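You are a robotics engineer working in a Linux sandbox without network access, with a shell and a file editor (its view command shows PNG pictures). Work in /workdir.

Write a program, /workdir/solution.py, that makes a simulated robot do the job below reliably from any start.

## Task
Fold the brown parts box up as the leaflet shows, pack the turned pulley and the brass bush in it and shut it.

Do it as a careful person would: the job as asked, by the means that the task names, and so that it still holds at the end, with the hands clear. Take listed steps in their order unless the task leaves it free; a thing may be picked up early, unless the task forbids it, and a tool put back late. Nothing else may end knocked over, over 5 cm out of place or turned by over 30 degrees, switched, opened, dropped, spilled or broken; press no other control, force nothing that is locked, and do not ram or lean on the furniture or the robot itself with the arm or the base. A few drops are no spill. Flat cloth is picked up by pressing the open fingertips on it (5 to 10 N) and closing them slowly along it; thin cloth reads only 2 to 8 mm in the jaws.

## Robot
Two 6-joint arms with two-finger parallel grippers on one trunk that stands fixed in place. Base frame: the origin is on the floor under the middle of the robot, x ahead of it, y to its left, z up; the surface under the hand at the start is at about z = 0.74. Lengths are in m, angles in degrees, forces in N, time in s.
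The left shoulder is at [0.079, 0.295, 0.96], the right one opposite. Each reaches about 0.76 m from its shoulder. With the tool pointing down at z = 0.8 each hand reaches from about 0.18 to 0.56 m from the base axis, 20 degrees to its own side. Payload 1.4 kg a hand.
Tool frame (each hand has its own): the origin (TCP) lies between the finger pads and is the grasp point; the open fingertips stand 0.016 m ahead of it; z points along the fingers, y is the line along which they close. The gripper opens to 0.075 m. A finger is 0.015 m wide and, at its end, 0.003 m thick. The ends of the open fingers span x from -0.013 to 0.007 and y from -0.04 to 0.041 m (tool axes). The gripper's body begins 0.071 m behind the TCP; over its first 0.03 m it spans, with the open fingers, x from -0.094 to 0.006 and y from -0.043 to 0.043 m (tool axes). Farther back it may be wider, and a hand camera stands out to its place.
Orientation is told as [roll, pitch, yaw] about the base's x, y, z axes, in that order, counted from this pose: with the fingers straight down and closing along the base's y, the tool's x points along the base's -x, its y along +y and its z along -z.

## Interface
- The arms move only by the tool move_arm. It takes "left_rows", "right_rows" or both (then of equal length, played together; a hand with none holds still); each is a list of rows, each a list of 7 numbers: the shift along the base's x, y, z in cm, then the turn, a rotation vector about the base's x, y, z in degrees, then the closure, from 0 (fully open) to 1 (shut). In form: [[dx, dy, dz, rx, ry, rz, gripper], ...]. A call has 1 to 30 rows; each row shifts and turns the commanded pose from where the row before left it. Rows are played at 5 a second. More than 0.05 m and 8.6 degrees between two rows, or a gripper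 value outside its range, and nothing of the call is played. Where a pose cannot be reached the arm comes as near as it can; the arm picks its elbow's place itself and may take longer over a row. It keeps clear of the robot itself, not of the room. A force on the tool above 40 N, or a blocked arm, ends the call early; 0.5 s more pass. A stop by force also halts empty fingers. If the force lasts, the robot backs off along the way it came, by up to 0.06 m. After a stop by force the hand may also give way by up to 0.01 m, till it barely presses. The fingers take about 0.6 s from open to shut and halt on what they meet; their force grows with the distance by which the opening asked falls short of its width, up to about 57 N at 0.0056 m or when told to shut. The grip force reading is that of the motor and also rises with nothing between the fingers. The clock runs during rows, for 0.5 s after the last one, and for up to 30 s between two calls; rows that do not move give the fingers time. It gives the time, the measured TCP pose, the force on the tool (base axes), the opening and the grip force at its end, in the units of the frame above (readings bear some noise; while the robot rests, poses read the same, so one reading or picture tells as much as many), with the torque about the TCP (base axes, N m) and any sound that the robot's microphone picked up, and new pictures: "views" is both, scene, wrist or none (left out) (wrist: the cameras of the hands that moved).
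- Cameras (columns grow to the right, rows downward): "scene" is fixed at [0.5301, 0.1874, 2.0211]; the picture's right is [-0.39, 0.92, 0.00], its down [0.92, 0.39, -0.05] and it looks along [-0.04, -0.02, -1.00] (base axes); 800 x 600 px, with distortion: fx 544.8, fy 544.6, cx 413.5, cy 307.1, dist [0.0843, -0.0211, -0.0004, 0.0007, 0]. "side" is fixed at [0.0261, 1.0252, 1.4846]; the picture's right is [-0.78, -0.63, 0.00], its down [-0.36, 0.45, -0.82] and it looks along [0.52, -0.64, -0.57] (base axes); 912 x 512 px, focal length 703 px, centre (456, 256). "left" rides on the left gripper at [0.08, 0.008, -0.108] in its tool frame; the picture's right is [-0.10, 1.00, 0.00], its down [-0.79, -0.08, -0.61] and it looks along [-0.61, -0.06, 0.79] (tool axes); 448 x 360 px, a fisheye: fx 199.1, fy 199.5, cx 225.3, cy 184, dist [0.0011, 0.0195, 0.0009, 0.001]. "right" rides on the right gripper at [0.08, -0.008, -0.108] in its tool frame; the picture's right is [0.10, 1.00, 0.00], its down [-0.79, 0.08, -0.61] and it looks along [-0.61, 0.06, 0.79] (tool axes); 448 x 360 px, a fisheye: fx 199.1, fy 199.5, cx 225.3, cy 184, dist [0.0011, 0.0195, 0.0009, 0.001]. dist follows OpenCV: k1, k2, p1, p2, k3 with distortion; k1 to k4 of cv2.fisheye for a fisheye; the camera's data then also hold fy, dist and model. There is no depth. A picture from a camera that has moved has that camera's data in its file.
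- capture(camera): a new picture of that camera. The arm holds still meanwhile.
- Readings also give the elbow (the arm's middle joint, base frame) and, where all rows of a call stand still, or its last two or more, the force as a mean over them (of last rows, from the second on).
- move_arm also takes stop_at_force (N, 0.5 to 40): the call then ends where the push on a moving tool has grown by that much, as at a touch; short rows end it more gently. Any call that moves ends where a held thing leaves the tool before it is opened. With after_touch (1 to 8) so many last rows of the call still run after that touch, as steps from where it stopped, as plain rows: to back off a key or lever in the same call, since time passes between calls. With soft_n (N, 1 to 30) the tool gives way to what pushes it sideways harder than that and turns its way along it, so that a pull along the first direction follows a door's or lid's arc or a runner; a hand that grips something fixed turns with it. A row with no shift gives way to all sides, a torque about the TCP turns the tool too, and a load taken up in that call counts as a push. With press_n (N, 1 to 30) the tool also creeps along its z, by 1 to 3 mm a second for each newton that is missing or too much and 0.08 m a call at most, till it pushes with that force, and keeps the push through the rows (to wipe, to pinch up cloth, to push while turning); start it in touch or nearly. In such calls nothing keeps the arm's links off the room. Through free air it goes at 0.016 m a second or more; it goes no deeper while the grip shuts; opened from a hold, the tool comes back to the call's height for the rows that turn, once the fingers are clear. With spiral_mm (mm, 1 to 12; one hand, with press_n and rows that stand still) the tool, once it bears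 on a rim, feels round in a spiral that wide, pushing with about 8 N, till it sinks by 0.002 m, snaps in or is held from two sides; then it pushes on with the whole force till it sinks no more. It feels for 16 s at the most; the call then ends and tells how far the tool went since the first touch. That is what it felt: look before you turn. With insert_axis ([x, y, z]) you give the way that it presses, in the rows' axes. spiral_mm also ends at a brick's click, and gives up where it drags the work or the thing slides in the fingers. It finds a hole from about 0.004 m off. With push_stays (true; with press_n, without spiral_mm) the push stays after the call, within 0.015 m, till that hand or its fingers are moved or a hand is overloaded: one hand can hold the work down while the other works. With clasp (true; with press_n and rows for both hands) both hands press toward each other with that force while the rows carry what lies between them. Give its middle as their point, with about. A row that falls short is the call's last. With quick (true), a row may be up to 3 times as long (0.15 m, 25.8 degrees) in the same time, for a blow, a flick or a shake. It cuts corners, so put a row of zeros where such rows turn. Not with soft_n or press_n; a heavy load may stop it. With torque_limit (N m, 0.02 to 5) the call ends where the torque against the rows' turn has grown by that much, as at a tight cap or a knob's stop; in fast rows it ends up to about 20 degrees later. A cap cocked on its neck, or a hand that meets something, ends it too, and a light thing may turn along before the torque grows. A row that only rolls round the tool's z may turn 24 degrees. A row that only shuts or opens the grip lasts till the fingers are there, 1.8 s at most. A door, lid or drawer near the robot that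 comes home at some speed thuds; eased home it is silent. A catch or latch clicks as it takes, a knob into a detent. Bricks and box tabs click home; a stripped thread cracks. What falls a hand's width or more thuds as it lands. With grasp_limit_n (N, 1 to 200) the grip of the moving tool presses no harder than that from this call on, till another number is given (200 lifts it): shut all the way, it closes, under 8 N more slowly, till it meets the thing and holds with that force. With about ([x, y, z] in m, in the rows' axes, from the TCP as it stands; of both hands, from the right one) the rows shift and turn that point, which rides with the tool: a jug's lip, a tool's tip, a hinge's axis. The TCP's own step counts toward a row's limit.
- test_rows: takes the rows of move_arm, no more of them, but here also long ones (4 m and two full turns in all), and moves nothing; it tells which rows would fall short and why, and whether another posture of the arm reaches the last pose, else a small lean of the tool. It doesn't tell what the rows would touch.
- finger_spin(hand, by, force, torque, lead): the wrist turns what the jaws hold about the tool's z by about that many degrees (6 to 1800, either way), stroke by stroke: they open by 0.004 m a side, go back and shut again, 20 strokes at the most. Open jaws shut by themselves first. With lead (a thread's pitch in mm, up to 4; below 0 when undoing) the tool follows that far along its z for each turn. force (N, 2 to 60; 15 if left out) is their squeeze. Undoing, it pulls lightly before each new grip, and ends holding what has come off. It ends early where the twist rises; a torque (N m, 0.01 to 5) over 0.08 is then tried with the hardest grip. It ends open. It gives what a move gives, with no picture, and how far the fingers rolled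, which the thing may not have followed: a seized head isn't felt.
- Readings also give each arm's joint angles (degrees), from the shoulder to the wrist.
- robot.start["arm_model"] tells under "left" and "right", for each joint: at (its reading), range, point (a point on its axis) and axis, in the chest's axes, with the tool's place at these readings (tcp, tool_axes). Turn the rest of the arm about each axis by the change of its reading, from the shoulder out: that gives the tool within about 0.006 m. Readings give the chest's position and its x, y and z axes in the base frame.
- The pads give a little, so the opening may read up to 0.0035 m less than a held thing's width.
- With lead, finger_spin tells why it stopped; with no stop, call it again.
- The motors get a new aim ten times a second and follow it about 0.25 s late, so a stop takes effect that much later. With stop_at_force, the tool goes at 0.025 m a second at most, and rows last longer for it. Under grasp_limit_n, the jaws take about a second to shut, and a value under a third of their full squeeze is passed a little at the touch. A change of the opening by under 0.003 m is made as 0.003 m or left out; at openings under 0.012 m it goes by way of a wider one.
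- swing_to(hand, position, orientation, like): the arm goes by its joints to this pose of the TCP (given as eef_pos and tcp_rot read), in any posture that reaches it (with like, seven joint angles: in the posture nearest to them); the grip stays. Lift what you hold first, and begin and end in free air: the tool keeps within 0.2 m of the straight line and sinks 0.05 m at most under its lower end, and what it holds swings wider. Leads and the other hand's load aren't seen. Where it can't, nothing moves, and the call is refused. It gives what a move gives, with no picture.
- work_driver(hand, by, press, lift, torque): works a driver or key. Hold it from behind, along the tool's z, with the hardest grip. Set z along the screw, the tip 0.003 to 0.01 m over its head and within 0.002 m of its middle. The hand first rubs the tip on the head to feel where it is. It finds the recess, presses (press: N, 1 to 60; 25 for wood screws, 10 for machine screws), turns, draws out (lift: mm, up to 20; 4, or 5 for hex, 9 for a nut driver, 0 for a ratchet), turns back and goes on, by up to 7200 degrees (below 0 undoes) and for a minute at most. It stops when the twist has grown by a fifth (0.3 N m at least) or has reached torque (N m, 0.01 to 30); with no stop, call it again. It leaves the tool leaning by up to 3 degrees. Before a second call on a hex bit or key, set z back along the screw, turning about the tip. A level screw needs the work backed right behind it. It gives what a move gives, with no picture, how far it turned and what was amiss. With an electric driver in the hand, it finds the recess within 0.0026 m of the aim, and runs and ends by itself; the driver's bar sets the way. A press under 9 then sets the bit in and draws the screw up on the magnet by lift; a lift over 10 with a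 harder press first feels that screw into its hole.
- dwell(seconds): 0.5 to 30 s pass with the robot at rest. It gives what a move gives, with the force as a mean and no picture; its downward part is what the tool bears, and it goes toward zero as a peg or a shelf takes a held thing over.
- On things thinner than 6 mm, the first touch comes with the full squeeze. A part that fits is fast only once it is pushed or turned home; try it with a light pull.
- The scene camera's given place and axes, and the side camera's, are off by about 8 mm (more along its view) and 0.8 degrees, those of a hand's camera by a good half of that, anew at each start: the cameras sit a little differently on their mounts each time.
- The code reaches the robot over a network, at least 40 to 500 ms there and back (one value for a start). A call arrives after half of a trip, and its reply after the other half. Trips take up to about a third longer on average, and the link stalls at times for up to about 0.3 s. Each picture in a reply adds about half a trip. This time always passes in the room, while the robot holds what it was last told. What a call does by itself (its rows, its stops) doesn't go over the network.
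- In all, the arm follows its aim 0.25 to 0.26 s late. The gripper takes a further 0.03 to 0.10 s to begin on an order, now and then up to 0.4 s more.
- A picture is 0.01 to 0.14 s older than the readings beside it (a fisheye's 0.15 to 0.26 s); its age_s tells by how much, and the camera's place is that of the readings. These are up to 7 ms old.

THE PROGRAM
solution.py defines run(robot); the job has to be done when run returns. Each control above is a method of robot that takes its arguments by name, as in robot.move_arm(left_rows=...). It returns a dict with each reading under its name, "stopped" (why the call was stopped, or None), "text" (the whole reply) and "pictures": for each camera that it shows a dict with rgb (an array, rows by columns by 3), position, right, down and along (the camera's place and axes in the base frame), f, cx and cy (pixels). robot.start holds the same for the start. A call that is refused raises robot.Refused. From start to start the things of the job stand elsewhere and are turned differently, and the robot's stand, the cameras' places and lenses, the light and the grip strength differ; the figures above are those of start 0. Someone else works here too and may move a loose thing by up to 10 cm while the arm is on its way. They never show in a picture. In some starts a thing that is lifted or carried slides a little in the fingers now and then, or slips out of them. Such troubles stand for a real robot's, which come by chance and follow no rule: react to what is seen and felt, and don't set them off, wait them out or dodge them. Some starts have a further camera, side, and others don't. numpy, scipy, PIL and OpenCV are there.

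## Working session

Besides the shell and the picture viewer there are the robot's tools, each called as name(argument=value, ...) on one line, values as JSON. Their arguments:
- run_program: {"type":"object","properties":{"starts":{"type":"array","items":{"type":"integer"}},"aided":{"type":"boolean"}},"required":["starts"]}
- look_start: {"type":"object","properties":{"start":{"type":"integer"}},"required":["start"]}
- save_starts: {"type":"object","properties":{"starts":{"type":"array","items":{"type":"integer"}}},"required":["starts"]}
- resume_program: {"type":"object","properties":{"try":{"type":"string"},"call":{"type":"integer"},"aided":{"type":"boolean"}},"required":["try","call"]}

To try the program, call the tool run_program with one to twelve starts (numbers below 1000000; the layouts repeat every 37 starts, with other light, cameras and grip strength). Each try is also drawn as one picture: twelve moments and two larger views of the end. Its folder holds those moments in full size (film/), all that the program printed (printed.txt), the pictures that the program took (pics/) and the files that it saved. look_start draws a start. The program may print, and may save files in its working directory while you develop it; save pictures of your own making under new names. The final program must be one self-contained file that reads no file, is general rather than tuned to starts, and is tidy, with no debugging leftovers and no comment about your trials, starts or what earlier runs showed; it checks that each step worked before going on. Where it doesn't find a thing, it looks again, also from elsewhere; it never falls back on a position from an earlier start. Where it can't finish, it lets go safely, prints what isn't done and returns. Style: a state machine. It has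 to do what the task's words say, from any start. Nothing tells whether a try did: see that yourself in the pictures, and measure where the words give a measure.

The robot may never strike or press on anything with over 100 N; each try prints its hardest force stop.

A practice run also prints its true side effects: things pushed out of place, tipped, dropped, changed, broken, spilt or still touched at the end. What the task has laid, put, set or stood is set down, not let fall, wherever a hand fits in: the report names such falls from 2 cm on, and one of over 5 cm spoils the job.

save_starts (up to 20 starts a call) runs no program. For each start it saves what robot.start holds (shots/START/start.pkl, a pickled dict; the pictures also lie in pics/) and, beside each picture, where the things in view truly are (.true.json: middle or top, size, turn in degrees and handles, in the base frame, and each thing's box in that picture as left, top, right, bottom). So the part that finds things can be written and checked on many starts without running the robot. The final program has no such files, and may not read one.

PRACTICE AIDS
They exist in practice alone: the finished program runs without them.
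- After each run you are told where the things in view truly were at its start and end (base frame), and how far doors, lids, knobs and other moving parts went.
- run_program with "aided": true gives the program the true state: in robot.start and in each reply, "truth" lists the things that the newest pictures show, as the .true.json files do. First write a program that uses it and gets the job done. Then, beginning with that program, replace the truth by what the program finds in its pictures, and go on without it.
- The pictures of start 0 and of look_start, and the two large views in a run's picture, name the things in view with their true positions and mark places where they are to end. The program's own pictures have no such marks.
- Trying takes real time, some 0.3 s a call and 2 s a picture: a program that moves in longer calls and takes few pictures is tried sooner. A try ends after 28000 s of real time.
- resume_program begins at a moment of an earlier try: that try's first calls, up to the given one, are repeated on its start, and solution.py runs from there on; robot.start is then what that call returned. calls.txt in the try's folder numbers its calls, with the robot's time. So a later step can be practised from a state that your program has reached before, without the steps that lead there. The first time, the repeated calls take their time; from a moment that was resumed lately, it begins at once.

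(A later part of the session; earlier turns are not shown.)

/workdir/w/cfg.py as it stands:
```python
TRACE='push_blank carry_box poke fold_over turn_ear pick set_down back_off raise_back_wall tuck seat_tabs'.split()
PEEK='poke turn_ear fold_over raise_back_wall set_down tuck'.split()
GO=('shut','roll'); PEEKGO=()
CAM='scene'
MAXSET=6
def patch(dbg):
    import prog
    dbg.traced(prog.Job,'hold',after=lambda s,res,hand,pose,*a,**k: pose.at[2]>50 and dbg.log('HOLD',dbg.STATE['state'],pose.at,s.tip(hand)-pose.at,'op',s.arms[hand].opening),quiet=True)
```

```bash
cd /workdir && ls start0/pics
```

```text
000_left.json
000_left.png
000_right.json
000_right.png
000_scene.json
000_scene.png
000_side.json
000_side.png
```

```bash
cd /workdir && ls w/*.png | head -50; ls /tmp/*.png | head -80; cat w/dbg.py
```

```text
w/blank0.png
w/leaf0.png
w/m.png
w/scenes0.png
w/scenes1.png
w/scenes2.png
w/scenes3.png
w/top0.png
w/top1.png
/tmp/m.png
/tmp/room14.png
/tmp/room2.png
/tmp/room24.png
/tmp/room29.png
/tmp/room32.png
/tmp/room34.png
/tmp/room5.png
/tmp/v.png
/tmp/v2.png
"""dev harness: logs, truth comparison, checkpoints"""
import sys,os,pickle,time,shutil,json,traceback,functools
import numpy as np, cv2
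import prog
from prog import *
CFG={}
exec(open('/workdir/w/cfg.py').read(),CFG)
OUT=None; STATE=dict(calls=0,time=0.,truth={},depth=0,job=None,nview=0)
SHORT={'left side':'ls','right side':'rs','left front ear':'lfe','right front ear':'rfe','left back ear':'lbe','right back ear':'rbe','front wall':'fw','wall top':'wt','inner wall':'iw','back wall':'bw','lid':'l','flap':'fl','left wing':'lw','right wing':'rw'}
TRUE={'flap':'lid flap','left wing':'left lid wing','right wing':'right lid wing'}
def log(*a):
    OUT.write('%4d %6.1f '%(STATE['calls'],STATE['time'])+' '*STATE['depth']+' '.join(fmt(x) for x in a)+'\n'); OUT.flush()
def fmt(x):
    if isinstance(x,np.ndarray): return '['+' '.join('%.1f'%v for v in x.ravel()[:9])+']'
    if isinstance(x,(float,np.floating)): return '%.1f'%x
    if isinstance(x,Fold): return x.name
    if isinstance(x,Part): return x.name
    if isinstance(x,Pose): return fmt(x.at)
    if isinstance(x,dict): return ' '.join('%s%.0f'%(SHORT.get(k,k),v) for k,v in x.items() if abs(v)>1.5)
    if isinstance(x,list) and len(x)>3: return '[..%d]'%len(x)
    if isinstance(x,(tuple,list)): return '('+','.join(fmt(v) for v in x)+')'
    return str(x)
def true_place(T):
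    b=T.get('brown parts box')
    if not b: return None
    c=np.array(b['centre'][:2]); y=np.radians(b['yaw'])
    P=[T['brown parts box '+n]['centre'][:2] for n in ('lid','inner wall','back wall','wall top','front wall','lid flap') if 'brown parts box '+n in T]+[c]
    P=np.array(P); yaw=b['yaw']
    if len(P)>2:
        u,s,v=np.linalg.svd(P-P.mean(0)); Y_=v[0]
        if Y_@np.array([-np.sin(y),np.cos(y)])<0: Y_=-Y_
        y2=np.degrees(np.arctan2(-Y_[0],Y_[1]))
        if abs(wrap(y2-yaw))<.7: yaw=y2
    return np.r_[c*1e3,yaw]
def true_angles(T):
    return {n:T['brown parts box '+TRUE.get(n,n)]['now'] for n in SHORT if 'brown parts box '+TRUE.get(n,n) in T}
def true_parts(T):
    return {k:np.array(T[n]['centre'])*1e3-TABLE_TOP for k,n in (('pulley','turned pulley'),('bush','brass bush')) if n in T}
class Proxy:
    def __init__(s,r): s.r=r; s.start=r.start; s.Refused=r.Refused; s.aided='truth' in r.start
    def __getattr__(s,name):
        def call(**k):
            STATE['calls']+=1
            try: rep=getattr(s.r,name)(**k)
            except s.r.Refused as e:
                log('REFUSED',name,e); raise
            STATE['time']=rep.get('time',STATE['time']); STATE['reply']=rep
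            if name=='capture' and 'truth' in rep: STATE['truth']={t['name']:t for t in rep['truth']}
            if rep.get('stopped'): log('STOPPED',rep['stopped'])
            for line in rep['text'].splitlines():
                if line.startswith('heard') or 'out of reach' in line: log('TEXT',line[:200])
            return rep
        return call
def peek(label='',cam='scene'):
    job=STATE['job']; r=job.rig.robot
    if not r.aided and cam=='scene' : return
    if cam=='side' and CFG.get('NOSIDE'): cam='scene'
    r.capture(camera=cam); T=STATE['truth']
    if T:
        now=dict(true_angles(T)); old=STATE.setdefault('shown',{}); new={k:v for k,v in now.items() if abs(v-old.get(k,0))>=1}; old.update(new)
        tp=true_place(T); tilt=T.get('brown parts box',{}).get('tilt'); moved=tp is not None and distance(tp,STATE.get('shownplace',tp+9))>1.4
        if moved: STATE['shownplace']=tp
        log('TRUE',label,tp if moved else '','tilt%d'%tilt if tilt else '',' '.join('%s%.0f'%(SHORT[k],v) for k,v in new.items()),*[k[0]+fmt(v) for k,v in true_parts(T).items() if STATE['state'] in('pack','clear')])
def traced(cls,name,after=None,quiet=False):
    f=getattr(cls,name)
    @functools.wraps(f)
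    def g(self,*a,**k):
        if not quiet: log(name,*a)
        STATE['depth']+=1
        try:
            res=f(self,*a,**k)
            if after: after(self,res,*a,**k)
            return res
        finally: STATE['depth']-=1
    setattr(cls,name,g)
def save_view(view,**extra):
    STATE['nview']+=1
    lens={k:v for k,v in view.lens.items() if k!='rgb'}
    pickle.dump(dict(lens=lens,png=cv2.imencode('.png',view.lens['rgb'][...,::-1])[1],arm=view.arm,table=[t.astype(np.int16) for t in view.table],truth=getattr(view,'truth',None),**extra),open('v%03d.pkl'%STATE['nview'],'wb'))
    return 'v%d'%STATE['nview']
def checkpoint():
    s,state=STATE['job'],STATE['state']
    robot,s.rig.robot=s.rig.robot,None; views,s.views=s.views,(s.views if state in('survey','calibrate','clear') else [])
    pickle.dump((s,state,STATE['calls']),open('s_%d.pkl'%(STATE['calls']),'wb')); s.rig.robot,s.views=robot,views
def install():
    vi=View.__init__
    def view_init(s,*a,**k): vi(s,*a,**k); s.truth=STATE['truth']; s.table=a[2:]
    View.__init__=view_init
    fe=prog.fit_edges
    def fit(*a,**k): STATE['fit']=fe(*a,**k); return STATE['fit']
    prog.fit_edges=fit
    lo=Tracker.locate
    def locate(s,view,guesses=({},),calibrate=False):
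        before=s.place; n=save_view(view,place=s.place,angles=dict(s.angles),guesses=guesses,calibrate=calibrate,spread=s.spread.copy(),kind='box'); t=time.process_time(); les=sum(s.lessons.values())
        ok=lo(s,view,guesses,calibrate); f=STATE['fit']; T=view.truth; tp=true_place(T) if T else None
        d=lambda a,b: vec(*(a-b)[:2],wrap(a[2]-b[2]))
        log('locate',n,view.arm.hand[0],'OK' if ok else 'FAIL','L'*(sum(s.lessons.values())-les),'m%d c%.2f s%.2f'%(f.matched,f.conflict,f.spill),s.place,'mv',d(s.place,before),*(('err',d(s.place,tp)) if tp is not None else ()),
            *(('|',{k:s.angles.get(k,0) for k in guesses[0]}) if guesses[0] else ()),*(('| T',{k:true_angles(T).get(k,999) for k in guesses[0]}) if T and guesses[0] else ()))
        if STATE['state'] not in('survey','calibrate','clear'): checkpoint()
        return ok
    Tracker.locate=locate
    sp=Hands.spot_part
    fp=prog.find_part
    def find_part_(*a,**k): STATE['part']=fp(*a,**k); return STATE['part']
    prog.find_part=find_part_
    def spot_part(s,view,part,*a,**k):
        at=sp(s,view,part,*a,**k); n=save_view(view,kind='part',part=part.name,args=a); tp=true_parts(view.truth or {}).get(part.name); best,cl=STATE['part'][:2]
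        log('spot',n,part,'OK' if at is not None else 'none','%.2f'%cl,best[:2],*(('err',(best-tp)[:2]) if tp is not None else ()))
        return at
    Hands.spot_part=spot_part
    for name in CFG.get('TRACE',()):
        if hasattr(Job,name): traced(Job,name,after=(lambda s,res,*a,n=name,**k: peek(n)) if name in CFG.get('PEEK',()) else None)
    if CFG.get('GO'):
        def after(s,res,hand,*poses,**k):
            if STATE.get('state') in CFG['GO']:
                p=poses[-1]; r=STATE['reply']
                log('go',hand[0],p.at,'miss',s.tip(hand,p.point)-p.at,*(('rot',turn_of(about_z(-s.box.place[2])@s.arms[hand].measured().turn@p.turn.T)) if CFG.get('ROT') else ()),'op',s.arms[hand].opening,'/%.0f'%r[hand+'_finger_force'],'F',np.array(r[hand+'_contact_force'])@about_z(s.box.place[2]))
                if STATE.get('state') in CFG.get('PEEKGO',()): peek(cam=CFG.get('CAM','scene'))
        traced(Job,'go',after=after,quiet=True)
        go=Job.go
        def split(s,hand,*poses,**k):
            if CFG.get('SPLIT') and CFG['SPLIT'](STATE['state'],hand,sys._getframe(1).f_code.co_name):
                for p in poses[:-1]: go(s,hand,p,**{a:b for a,b in k.items() if a!='rest'})
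                return go(s,hand,poses[-1],**k)
            return go(s,hand,*poses,**k)
        Job.go=split
    en=Job.enter
    def enter(s,state):
        STATE['state']=state; STATE['depth']=0
        checkpoint(); robot=s.rig.robot
        log('=====',state)
        if state==CFG.get('STOP'): peek('stop'); return 'done'
        try: return en(s,state)
        except (Setback,robot.Refused) as e:
            tb=traceback.extract_tb(e.__traceback__)
            log('SETBACK',e,'@',' '.join('%s:%d'%(f.name,f.lineno) for f in tb if f.filename.endswith('prog.py'))); peek('setback',CFG.get('CAM','scene'))
            STATE.setdefault('setbacks',Counter())[state]+=1
            if sum(STATE['setbacks'].values())>CFG.get('MAXSET',99): return 'done'
            raise
    Job.enter=enter
    if 'patch' in CFG: CFG['patch'](sys.modules[__name__])
def run(robot):
    global OUT
    OUT=open('out.txt','w'); shutil.copy('/workdir/w/prog.py','prog_used.txt'); install(); t0=time.time()
    robot=Proxy(robot); STATE['truth']={t['name']:t for t in robot.start.get('truth',[])}; STATE['time']=robot.start.get('time',0)
    if CFG.get('RESUME'):
        job,state,STATE['calls']=pickle.load(open(CFG['RESUME'],'rb')); job.rig.robot=robot; state=CFG.get('STATE') or state
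        if 'left_tcp_rot' in robot.start:
            for arm in job.arms.values(): arm.read(robot.start)
        job.__dict__.setdefault('tries',Counter()); job.box.angles={**dict.fromkeys(NAMES,0),**job.box.angles}; job.__dict__.setdefault('near_misses',Counter()); job.__dict__.setdefault('station',None); job.__dict__.setdefault('futile',[]); [a.__dict__.setdefault('table_colours',[]) for a in job.arms.values()]; job.box.__dict__.setdefault('foreign',.08)
        if job.planner: job.planner=Planner(job.rig,job.room)
    else: job,state=Job(robot),'survey'
    STATE['job']=job; STATE['state']=state
    try:
        if 'script' in CFG: CFG['script'](job,sys.modules[__name__])
        else: job.run(state)
    except Exception: log('CRASH',traceback.format_exc()); print(traceback.format_exc()[-400:])
    log('END setbacks',str(dict(STATE.get('setbacks',{}))),'real %.0f s cpu %.0f s'%(time.time()-t0,time.process_time()))
@functools.lru_cache(None)
def old_whites_(D,hand):
    import glob; out=[]
    for p in sorted(glob.glob(D+'/v*.pkl'))[:14]:
        d=pickle.load(open(p,'rb'))
        if d['arm'].hand==hand: d['arm'].table_colours=out; View(dict(d['lens'],rgb=cv2.imdecode(d['png'],1)[...,::-1]),d['arm'],*d.get('table',()))
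    return out
def old_whites(D,hand): return list(old_whites_(D,hand))
def load_view(path):
    d=pickle.load(open(path,'rb'))
    if not hasattr(d['arm'],'table_colours'): d['arm'].table_colours=old_whites(os.path.dirname(path),d['arm'].hand)
    d['view']=View(dict(d['lens'],rgb=cv2.imdecode(d['png'],1)[...,::-1]),d['arm'],*d.get('table',())); return d
```

```bash
cd /workdir && cat src/g_plan.py; sed -n 1,205p src/a_base.py | sed -n 90,205p
```

```text
# ---------------------------------------------------------------- where to work

Station = namedtuple('Station', 'usual moments angles swing', defaults=((0,),))
STANDING = {'left side': 90, 'right side': 90}
WALLED = {name: 90 for name in NAMES if name.endswith(('side', 'ear'))}
ROLLED = {'front wall': 90, 'wall top': 82, 'inner wall': 98}


def stations():
    """For each stage: the box's usual place, the hands' most awkward poses there, how the box is folded, and the
    turns through which it arrives."""
    def both(worker, holder, poses):
        return [{worker: pose, other(worker): holder} for pose in poses]

    def folding(folds):
        return [moment for hand, fold in folds.items() for moment in both(hand, fold.holder, fold.key_poses())]

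    def turning(sx, sy):
        grips = ((1, -20, 0), (1, 25, 0), (1, 148, 0), (1, 88, 50)) if sy > 0 else (
            (1, -20, 0), (1, 0, 0), (1, 70, 0), (1, 40, 50), (-1, 35, 0), (-1, 140, 0), (-1, 84, 50))
        poses = [ear_pinch(sx, sy, angle, sx * flip, lift=lift) for flip, angle, lift in grips]
        moments = both(SIDE_NAME[sx], ear_holder(sx, sy), poses) + [{SIDE_NAME[-sx]: raised(ear_holder(sx, sy), 60)}]
        return Station(vec(385, 0, -90), moments, STANDING)

    front = (both('right', INNER_WALL.holder, [INNER_WALL.beyond(15, 0), FRONT_START, *FRONT_WALL.key_poses()[1:]])
             + both('right', ROLL_HOLDER, [ROLL_UP[0], ROLL_OVER[4], astride(9, 0)])
             + [{'left': shifted(ROLL_HOLDER, -35, 0, 0)}])
    lid = (folding({'left': FLAP}) + both('left', TOP_HOLDER, [
        flap_pinch(0, 50, 30, 25), flap_pinch(50, 50, 0), shifted(lid_push(10, 0), 0, 55, 0), lid_push(88, 40)])
           + both('right', BACKSTOP, [Tuck(55, 116).both(), Tuck(90, 90).rear_only(0, 40, NO_FORCE)])
           + [{'right': pose} for pose in (OFF_THE_TOP, BEFORE_TUCK)]
           + [{'right': part_in_box(part, part.slot)} for part in PARTS])
    return {'sides': Station(vec(385, 0, -90), folding(SIDES), {}),
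            **{ear_name(*ear): turning(*ear) for ear in EARS},
            'front': Station(vec(360, -60, 0), front, WALLED, (-60, -40, -20, 0)),
            'wings': Station(vec(285, 0, -90), folding(WINGS), WALLED | ROLLED),
            'lid': Station(vec(355, -65, 0), lid, WALLED | ROLLED, (-60, -40, -20, 0))}


STATIONS = stations()


def compose(places, offsets):
    """Places after moves that are given in the box frame."""
    return places + dot(about_z(places[..., 2]), offsets[..., None, :])


def from_column(points):
    """How far points are from the column that carries the trunk."""
    return np.maximum(points[..., 0] - 90, abs(points[..., 1]) - 130)


def push_choices():
    """Pushes of one fingertip on the flat blank's edge: the fingertip's way, and the blank's moves along it."""
    def covered(out, along):
        return on_blank(BLANK, RIM + out * RIM_OUT + along * cross(Z, RIM_OUT)) >= 0

    free = covered(-4, 11) & covered(-4, -11) & (norm(RIM_OUT) > 0)
    for out, along in product((6, 16, 30), (-12, 0, 12)):
        free &= ~covered(out, along)
    ways, moves, gyration = [], [], 135
    for point, out in zip(RIM[free][::3] * (1, 1, 0), RIM_OUT[free][::3]):
        for slant, length in product((-12, 0, 12), (35, 70, 120, 170)):
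            direction, lever = about_z(slant) @ -out, point - BLANK_MIDDLE
            rate = cross(lever, direction)[2] / gyration ** 2 + 1e-6
            pivot = BLANK_MIDDLE + cross(Z, direction) / rate
            turns = np.degrees(np.linspace(0, length, 5) * np.sign(rate) / norm(point - pivot))
            moves.append(pivot - about_z(turns) @ pivot + turns[:, None] * Z)
            ways.append([point + 20 * out, *placed(moves[-1], [point + out])[:, 0]])
    return np.array(ways), np.array(moves), RIM[free][::5]


class Planner:
    """Chooses places for the box and the parts, and ways to get them there."""

    OFFSETS = grid(span(140, 20), span(180, 20), span(50, 10))
    WAYS, MOVES, EDGE = push_choices()
    STANCES = [(hand, tilt, spin) for tilt in (0, 18, 35, -22) for spin in (0, 65, -65) for hand in HANDS]

    def __init__(self, rig, room):
        self.rig, self.room = rig, room
        self.shunned = {name: [] for name in STATIONS}
        self.places = {name: self.best_place(name) for name in STATIONS}
        self.stances = np.zeros(room.SHAPE, int)
        for bit, (hand, tilt, spin) in enumerate(self.STANCES):
            self.stances |= (self.reach(hand, room.cells, tilt, spin) > 12).reshape(room.SHAPE) << bit

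    def best_place(self, name):
        places = STATIONS[name].usual + self.OFFSETS
        return places[np.argmin(self.shortfall(name, places) + .04 * distance(self.OFFSETS, 0))]

    def shun(self, name, place):
        """Gives up a place at which a hand has lacked room."""
        self.shunned[name].append(place)
        self.places[name] = self.best_place(name)

    def reach(self, hand, points, tilt, spin=0):
        """The margin of a hand that faces away from its shoulder with its tip at these points."""
        R = about_z(azimuth(self.rig.arms[hand], points)) @ rotation(-Y * tilt) @ pointing(spin)
        return self.rig.margin(hand, points - R @ TIP, R)[0]

    def margin(self, hand, pose, places):
        R = about_z(places[:, 2]) @ pose.turn
        return self.rig.margin(hand, placed(places, [pose.at])[:, 0] - R @ pose.point, R)

    def shortfall(self, name, places):
        """By how many mm a stage's work lacks room at each of these places."""
        station, reach, apart = STATIONS[name], np.inf, np.inf
        for moment in station.moments:
            margins, balls = zip(*(self.margin(hand, pose, places) for hand, pose in moment.items()))
            reach = np.minimum(reach, np.min(margins, 0))
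            apart = np.minimum(apart, gap_between(*balls)) if len(balls) == 2 else apart
        touched = [pose.at for moment in station.moments for pose in moment.values() if pose.at[2] < 8]
        footing = self.room.on_table(placed(places, touched + [vec(-30, 30), vec(30, 30)])).min(1)
        card = placed(places, np.vstack(placed(grid([0], [0], station.swing), card_points(station.angles, 40))))
        trunk = np.where(card[..., 2] > 15, card[..., 0] - TRUNK_FRONT, from_column(card)).min(1)
        lacks = (12 - reach, 22 - apart, 25 - footing, 20 - self.room.from_leaflet(card).min(1), 15 - trunk,
                 *(45 - distance(places, place) for place in self.shunned[name]))
        return sum(np.maximum(lack, 0) for lack in lacks)

    def suits(self, name, place, lenience=0):
        here, there = self.shortfall(name, np.array([place, self.places[name]]))
        return here < there + 8 + 2 * lenience and distance(place, self.places[name]) < 35 + 6 * lenience

    def stances_for(self, ways):
        """The stances, as bits, that can push along these ways. Fingers that point along their way would dig in."""
        bits = np.bitwise_and.reduce(self.room.lookup(self.stances, ways), -1)
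        course = np.diff(ways, axis=-2)
        outward_share = {hand: cos(atan2(course[..., 1], course[..., 0]) - azimuth(arm, ways[..., 1:, :]))
                         for hand, arm in self.rig.arms.items()}
        for bit, (hand, tilt, _) in enumerate(self.STANCES):
            bits &= ~(((tilt * outward_share[hand]).max(-1) > 9) << bit)
        return bits

    def push(self, place, goal, parts, futile):
        """The first of a row of pushes that takes the flat blank to a goal: stance, fingertip's way, next place."""
        def leeway(places):
            edge = placed(places, self.EDGE)
            room = [self.room.from_leaflet(edge) - 25, from_column(edge) - 10, *(norm(edge - at) - 50 for at in parts)]
            return np.minimum(np.min(room, (0, -1)), self.room.on_table(placed(places, [BLANK_MIDDLE]))[..., 0] - 90)

        beam, firsts, best = place[None], None, (np.inf, None)
        least = min(0, leeway(place) - 3)
        for depth in range(7):
            tips = placed(beam, self.WAYS.reshape(-1, 3)).reshape(len(beam), *self.WAYS.shape)
            stances = self.stances_for(tips)
            good = (stances > 0) & (self.room.on_table(tips).min(-1) > 15)
            for at in parts:
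                good &= norm(tips - at).min(-1) > 55
            for at in futile:
                good &= norm(tips[..., 0, :] - at) > 25
            origin, choice = np.nonzero(good)
            places = compose(beam[origin, None], self.MOVES[choice][:, [2, 4]])
            cost = distance(places[:, 1], goal) + np.where(leeway(places).min(1) < least, np.inf, 0)
            order = np.argsort(cost)[:np.isfinite(cost).sum()]
            if not len(order):
                break
            keep = order[np.sort(np.unique(np.rint(places[order, 1] / (30, 30, 10)), True, axis=0)[1])[:25]]
            if firsts is None:
                openers = [(stances[0, k], tips[0, k], after) for k, after in zip(choice, places[:, 1])]
            beam, firsts = places[keep, 1], keep if firsts is None else firsts[origin[keep]]
            best = min(best, (cost[keep[0]] + 20 * depth, firsts[0]), key=lambda entry: entry[0])
            if cost[keep[0]] < 20:
                break
        if best[1] is None:
            raise Setback('there is no way to push the blank')
        bits, way, after = openers[best[1]]
        return self.STANCES[int(bits & -bits).bit_length() - 1], way, after

    def route(self, place, goal, angles):
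        """Places on the way to a goal, bent to the right as far as the card needs to clear the leaflet."""
        count = int(distance(place, goal) / 12) + 2
        bulge = np.minimum(1, 2 - abs(np.linspace(-2, 2, count)))[:, None] * -Y
        routes = way_between(place, goal, count) + np.multiply.outer((0, 25, 50, 75, 100), bulge)
        gaps = self.room.from_leaflet(placed(routes, card_points(angles))).min(-1)
        return routes[np.argmax(np.minimum(gaps.min(1), min(45, *gaps[0, [0, -1]])))]

    def carry(self, place, goal, angles):
        """The grip on a side wall that takes the box farthest toward a goal, and the places on the way."""
        places = self.route(place, goal, angles)
        best = None
        for hand, sx, flip in product(HANDS, (-1, 1), (1, -1)):
            margin = np.minimum(*(self.margin(hand, wall_pinch(sx, flip, lift=lift), places)[0] for lift in (0, 40)))
            count = np.cumprod(margin > 3).sum()
            if count > 1 and (best is None or (count, margin[:count].min()) > best[0]):
                best = (count, margin[:count].min()), (hand, sx, flip, places[:count])
        if best is None:
            raise Setback('no hand reaches a side of the box')
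        return best[1]

    def work_area(self, place):
        """Points that the card or a fingertip will pass."""
        points = []
        for name, station in STATIONS.items():
            points += [*placed(self.route(place, self.places[name], station.angles), card_points(station.angles)),
                       placed(self.places[name], [pose.at for moment in station.moments for pose in moment.values()])]
            place = self.places[name]
        return cKDTree(np.vstack(points) * (1, 1, 0))

    def spot(self, area, origin, tilt, others):
        """A place on the table where a part is out of the way."""
        cells = self.room.cells
        cells = cells[(self.room.on_table(cells) > 40) & (cells[:, 0] > 210) & (cells[:, 1] < 50)]
        good = (self.reach('right', cells, tilt) > 12) & (self.reach('right', cells, PACKING_TILT) > 25)
        for at in others:
            good &= norm(cells - at) > 75
        cells = cells[good]
        if not len(cells):
            raise Setback('there is no room for the parts')
        return cells[np.argmax(np.minimum(area.query(cells)[0], 100) + np.minimum(self.room.on_table(cells), 70) / 2
                               - .04 * norm(cells - origin))]


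    return points @ about_z(places[..., 2]).swapaxes(-1, -2) + (places * (1, 1, 0))[..., None, :]


def distance(places, goal):
    """How far places are from a goal, with a degree counted as 2.5 mm."""
    offset = places - goal
    return np.hypot(norm(offset[..., :2]), 2.5 * wrap(offset[..., 2]))


def way_between(start, end, count):
    return start + np.linspace(0, 1, count)[:, None] * vec(*(end - start)[:2], wrap(end[2] - start[2]))


def grid(*axes):
    return np.stack(np.meshgrid(*axes, indexing='ij'), -1).reshape(-1, len(axes)).astype(float)


def span(half, step):
    return np.arange(-half, half + step / 2, step)


def sweep(start, end, step):
    """Even values from start to end that lie no more than a step apart."""
    return np.linspace(start, end, int(abs(end - start) / step) + 2)


def other(hand):
    return HANDS[hand == 'left']


# ---------------------------------------------------------------- the box

CARD = 3.
Panel = namedtuple('Panel', 'parent hinge out outline')


def die_cut():
    """The panels of the flat blank: parent, middle of the hinge, direction away from it and outline."""
    def whole(half):
        return half + [(-x, y) for x, y in half[::-1]]

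    panels = {
        'bottom': (None, (0, 0), (0, 1), whole([(91.5, -61.5), (91.5, 61.5)])),
        'front wall': ('bottom', (0, -61.5), (0, -1), whole([(93, -61.5), (93, -119.6)])),
        'wall top': ('front wall', (0, -119.6), (0, -1), whole([(89, -119.6), (89, -126.4)])),
        'inner wall': ('wall top', (0, -126.4), (0, -1), whole([
            (88.7, -126.4), (86, -183.6), (68, -183.6), (66, -187), (35, -187), (33, -183.6)])),
        'back wall': ('bottom', (0, 61.5), (0, 1), whole([(93, 61.5), (93, 119.6)])),
        'lid': ('back wall', (0, 119.6), (0, 1), whole([(87, 119.6), (87, 232.5)])),
        'flap': ('lid', (0, 232.5), (0, 1), whole([(82, 232.5), (70.5, 282.5)]))}
    ear = np.array([(94.7, 58.3), (147.7, 58.3), (147.7, 99.5), (137.6, 118.5), (94.7, 118.5)])
    side = np.array([(91.5, -58.3), (149.7, -58.3), (149.7, 58.3), (91.5, 58.3)])
    wing = np.array([(87, 125.2), (97.4, 128.1), (108.8, 135.7), (121, 151.3), (131.1, 169.4), (136.8, 183.5),
                     (136.8, 207), (87, 226.2)])
    for name, sx in zip(HANDS, (-1, 1)):
        panels[name + ' side'] = 'bottom', (91.5 * sx, 0), (sx, 0), side * (sx, 1)
        panels[name + ' wing'] = 'lid', (87 * sx, 191), (sx, 0), wing * (sx, 1)
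        for end, sy in ('front', -1), ('back', 1):
            panels[f'{name} {end} ear'] = name + ' side', (121 * sx, 58.3 * sy), (0, sy), ear * (sx, sy)
    return {name: Panel(parent, vec(*hinge, CARD / 2), vec(*out), np.array(outline, float))
            for name, (parent, hinge, out, outline) in panels.items()}


PANELS = die_cut()
NAMES = list(PANELS)
BLANK_CORNER = np.array([-200, -240])
BLANK_MIDDLE = vec(0, 45)


def draw_blank():
    """A map of the flat blank with 1 mm cells that holds each panel's number, or -1."""
    cells = np.full((580, 400), -1, np.int32)
    for number, panel in enumerate(PANELS.values()):
        cv2.fillPoly(cells, [np.rint(panel.outline - BLANK_CORNER).astype(np.int32)], number)
    return cells


BLANK = draw_blank()


def on_blank(cells, points):
    """What a map of the flat blank holds at these points."""
    column, row = np.moveaxis(np.rint(points[..., :2] - BLANK_CORNER).astype(int), -1, 0)
    return cells[np.clip(row, 0, len(cells) - 1), np.clip(column, 0, cells.shape[1] - 1)]


def panel_frame(name, angles):
    """The rotation and shift that take a panel from the flat blank to its folded place."""
    R, shift = np.eye(3), np.zeros(3)
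    while name != 'bottom':
        panel = PANELS[name]
        if angles.get(name):
            fold = rotation(cross(panel.out, Z) * angles[name])
            R, shift = fold @ R, fold @ (shift - panel.hinge) + panel.hinge
        name = panel.parent
    return R, shift


def folded(name, points, angles):
    """Where points of a panel, given on the flat blank, are with the hinges at these angles."""
    R, shift = panel_frame(name, angles)
    return np.asarray(points, float) @ R.T + shift


def card_points(angles, step=20):
    """Points spread over the whole card."""
    flat = grid(np.linspace(-146, 146, 300 // step + 1), np.linspace(-182, 280, 470 // step + 1), [CARD / 2])
    owner = on_blank(BLANK, flat)
    return np.vstack([folded(name, flat[owner == number], angles) for number, name in enumerate(NAMES)])


def springs_back_to(held):
    """The angle at which a crease stays after it was held at a larger one."""
    return max(0., .65 * (held - 11.4))
```

View /workdir/w/leaf0.png

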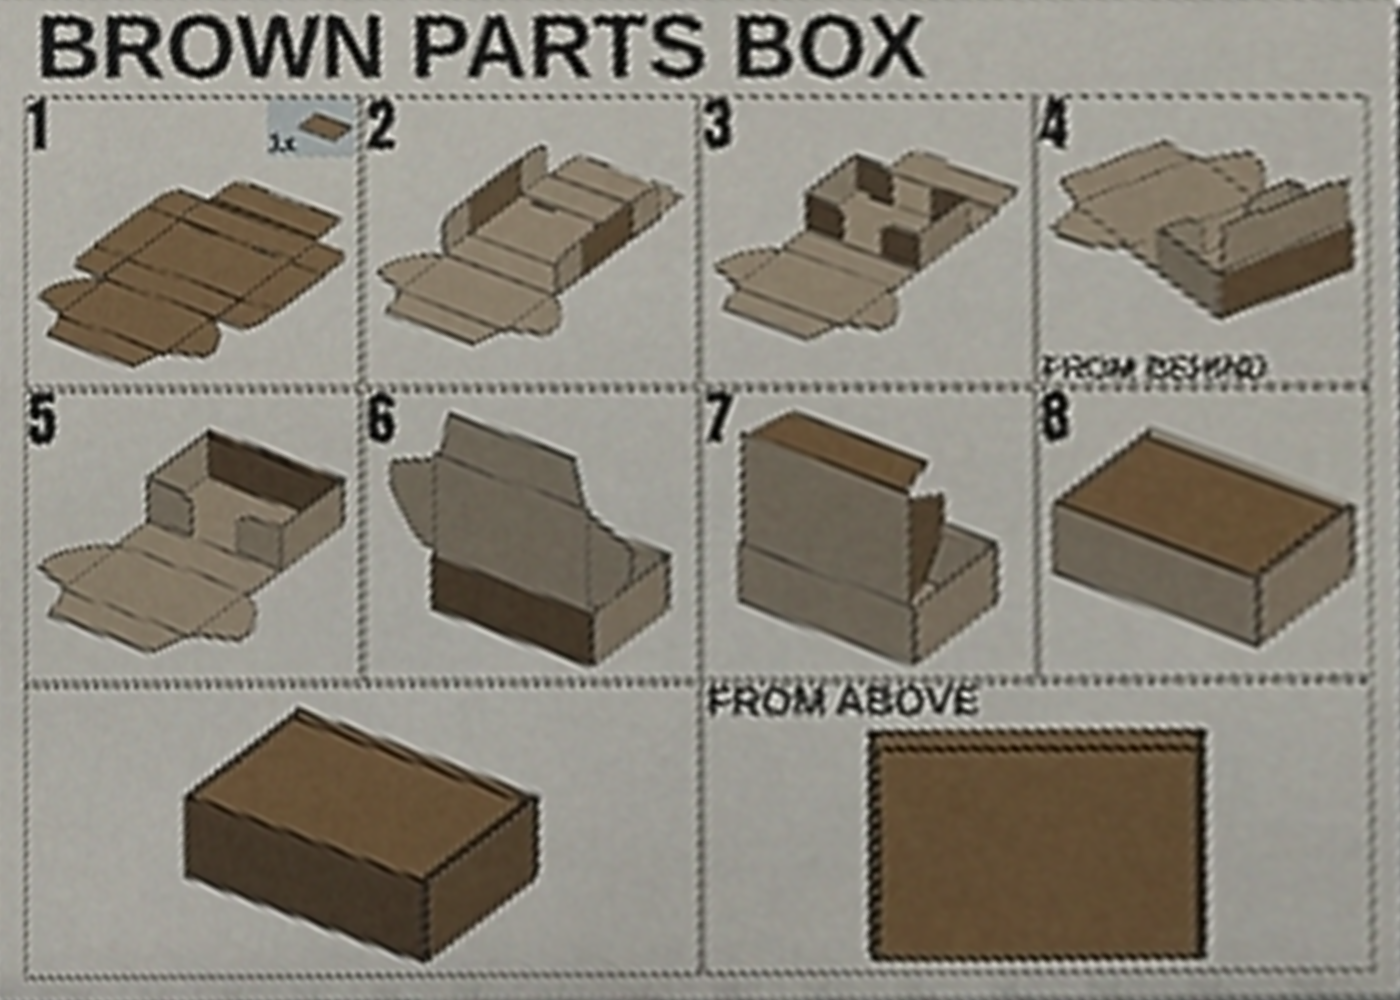

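```bash
cd /workdir && sed -n '/===== wings/,/===== pack/p' runs/131_start3889/out.txt | cut -c1-190
```

```text
 372  842.6 ===== wings
 372  842.6 carry_box [285.0 0.0 -90.0]
 375  847.6  locate v72 r OK  m135 c0.00 s0.00 [352.9 -59.7 -1.2] mv [2.5 -0.2 0.4] err [-11.1 -2.7 -0.2]
 382  862.0  locate v73 r OK  m161 c0.00 s0.00 [286.1 0.6 -89.9] mv [1.1 0.6 0.1] err [-11.9 -2.4 -0.7]
 382  862.0 fold_over left left wing
 385  867.3   locate v74 r OK  m125 c0.01 s0.00 [286.9 0.4 -89.9] mv [0.8 -0.2 -0.0] err [-11.1 -2.6 -0.7]
 389  876.5  locate v75 l OK  m98 c0.01 s0.00 [287.8 -0.4 -89.7] mv [0.9 -0.8 0.2] err [-10.2 -3.4 -0.4]
 389  876.5  poke left left wing 33 9
 400  896.0   TRUE poke [298.0 3.0 -89.3]  rs90 rfe90 fw90 iw99 lw5
 400  896.0  poke left left wing 33 11
 410  913.5   TRUE poke   lw17
 419  942.9  locate v76 r OK  m100 c0.00 s0.00 [284.9 -2.7 -89.8] mv [-2.8 -2.3 -0.1] err [-12.1 -5.7 -0.3] | lw98 | T lw103
 420  942.9  TRUE fold_over   wt80 lw103
 420  942.9 fold_over right right wing
 423  952.4   locate v77 l OK  m132 c0.01 s0.01 [288.0 -0.7 -89.9] mv [3.1 2.1 -0.1] err [-9.0 -3.7 -0.4]
 427  963.0  locate v78 r OK  m99 c0.01 s0.00 [287.3 1.0 -90.3] mv [-0.6 1.7 -0.4] err [-9.7 -2.0 -0.8]
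 427  963.0  poke right right wing 33 9
 438  982.6   TRUE poke   lfe90 rw9
 447 1013.0  locate v79 l OK  m94 c0.00 s0.00 [285.3 2.8 -90.2] mv [-2.0 1.9 0.1] err [-11.7 0.8 -1.0] | rw97 | T rw101
 448 1013.0  TRUE fold_over [297.0 2.0 -89.3]  rw101
 448 1013.0 ===== flap
 448 1013.0 carry_box [355.0 -65.0 0.0]
 451 1021.8  locate v80 r OK  m117 c0.00 s0.00 [285.6 1.0 -90.0] mv [0.3 -1.8 0.3] err [-11.4 -1.0 -0.6]
 458 1036.8  locate v81 r OK  m156 c0.00 s0.00 [355.8 -57.9 -0.8] mv [0.8 7.1 -0.8] err [-12.2 -1.9 -0.6]
 458 1036.8 fold_over left flap
 461 1042.0   locate v82 r OK  m134 c0.01 s0.00 [356.6 -57.3 -0.6] mv [0.8 0.5 0.2] err [-11.4 -1.3 -0.4]
 465 1050.6  locate v83 l OK  m81 c0.01 s0.00 [356.5 -59.0 -1.0] mv [-0.1 -1.7 -0.4] err [-11.5 -3.0 -0.8]
 465 1050.6  poke left flap 33 14
 474 1068.4   TRUE poke [368.0 -57.0 -0.2]  fl11
 483 1097.9  locate v84 l OK  m177 c0.01 s0.00 [356.2 -58.1 -1.0] mv [-0.3 1.0 0.0] err [-11.8 -1.1 -0.8] | fl51 | T fl53
 484 1097.9  TRUE fold_over   fl53
 484 1097.9 ===== back_wall
 487 1105.6  locate v85 r OK  m146 c0.01 s0.00 [357.1 -59.2 -0.7] mv [0.9 -1.1 0.3] err [-10.9 -2.2 -0.5]
 489 1110.4  HOLD back_wall [0.0 -59.0 61.0] [-2.5 0.1 -3.4] op 5.2
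 489 1110.4 raise_back_wall
 491 1113.2  locate v86 l OK  m167 c0.01 s0.01 [356.2 -57.9 -1.1] mv [-0.9 1.3 -0.4] err [-11.8 -1.9 -0.9]
 502 1145.3  TRUE raise_back_wall [368.0 -54.0 -0.0]  lfe91 bw82 l8
 509 1166.6 locate v87 l OK  m196 c0.00 s0.00 [355.3 -55.1 -1.6] mv [-0.9 2.7 -0.5] err [-12.7 -2.1 -1.3] | bw38 l3 fl50 | T bw39 fl53
 509 1166.6 ===== pack
```

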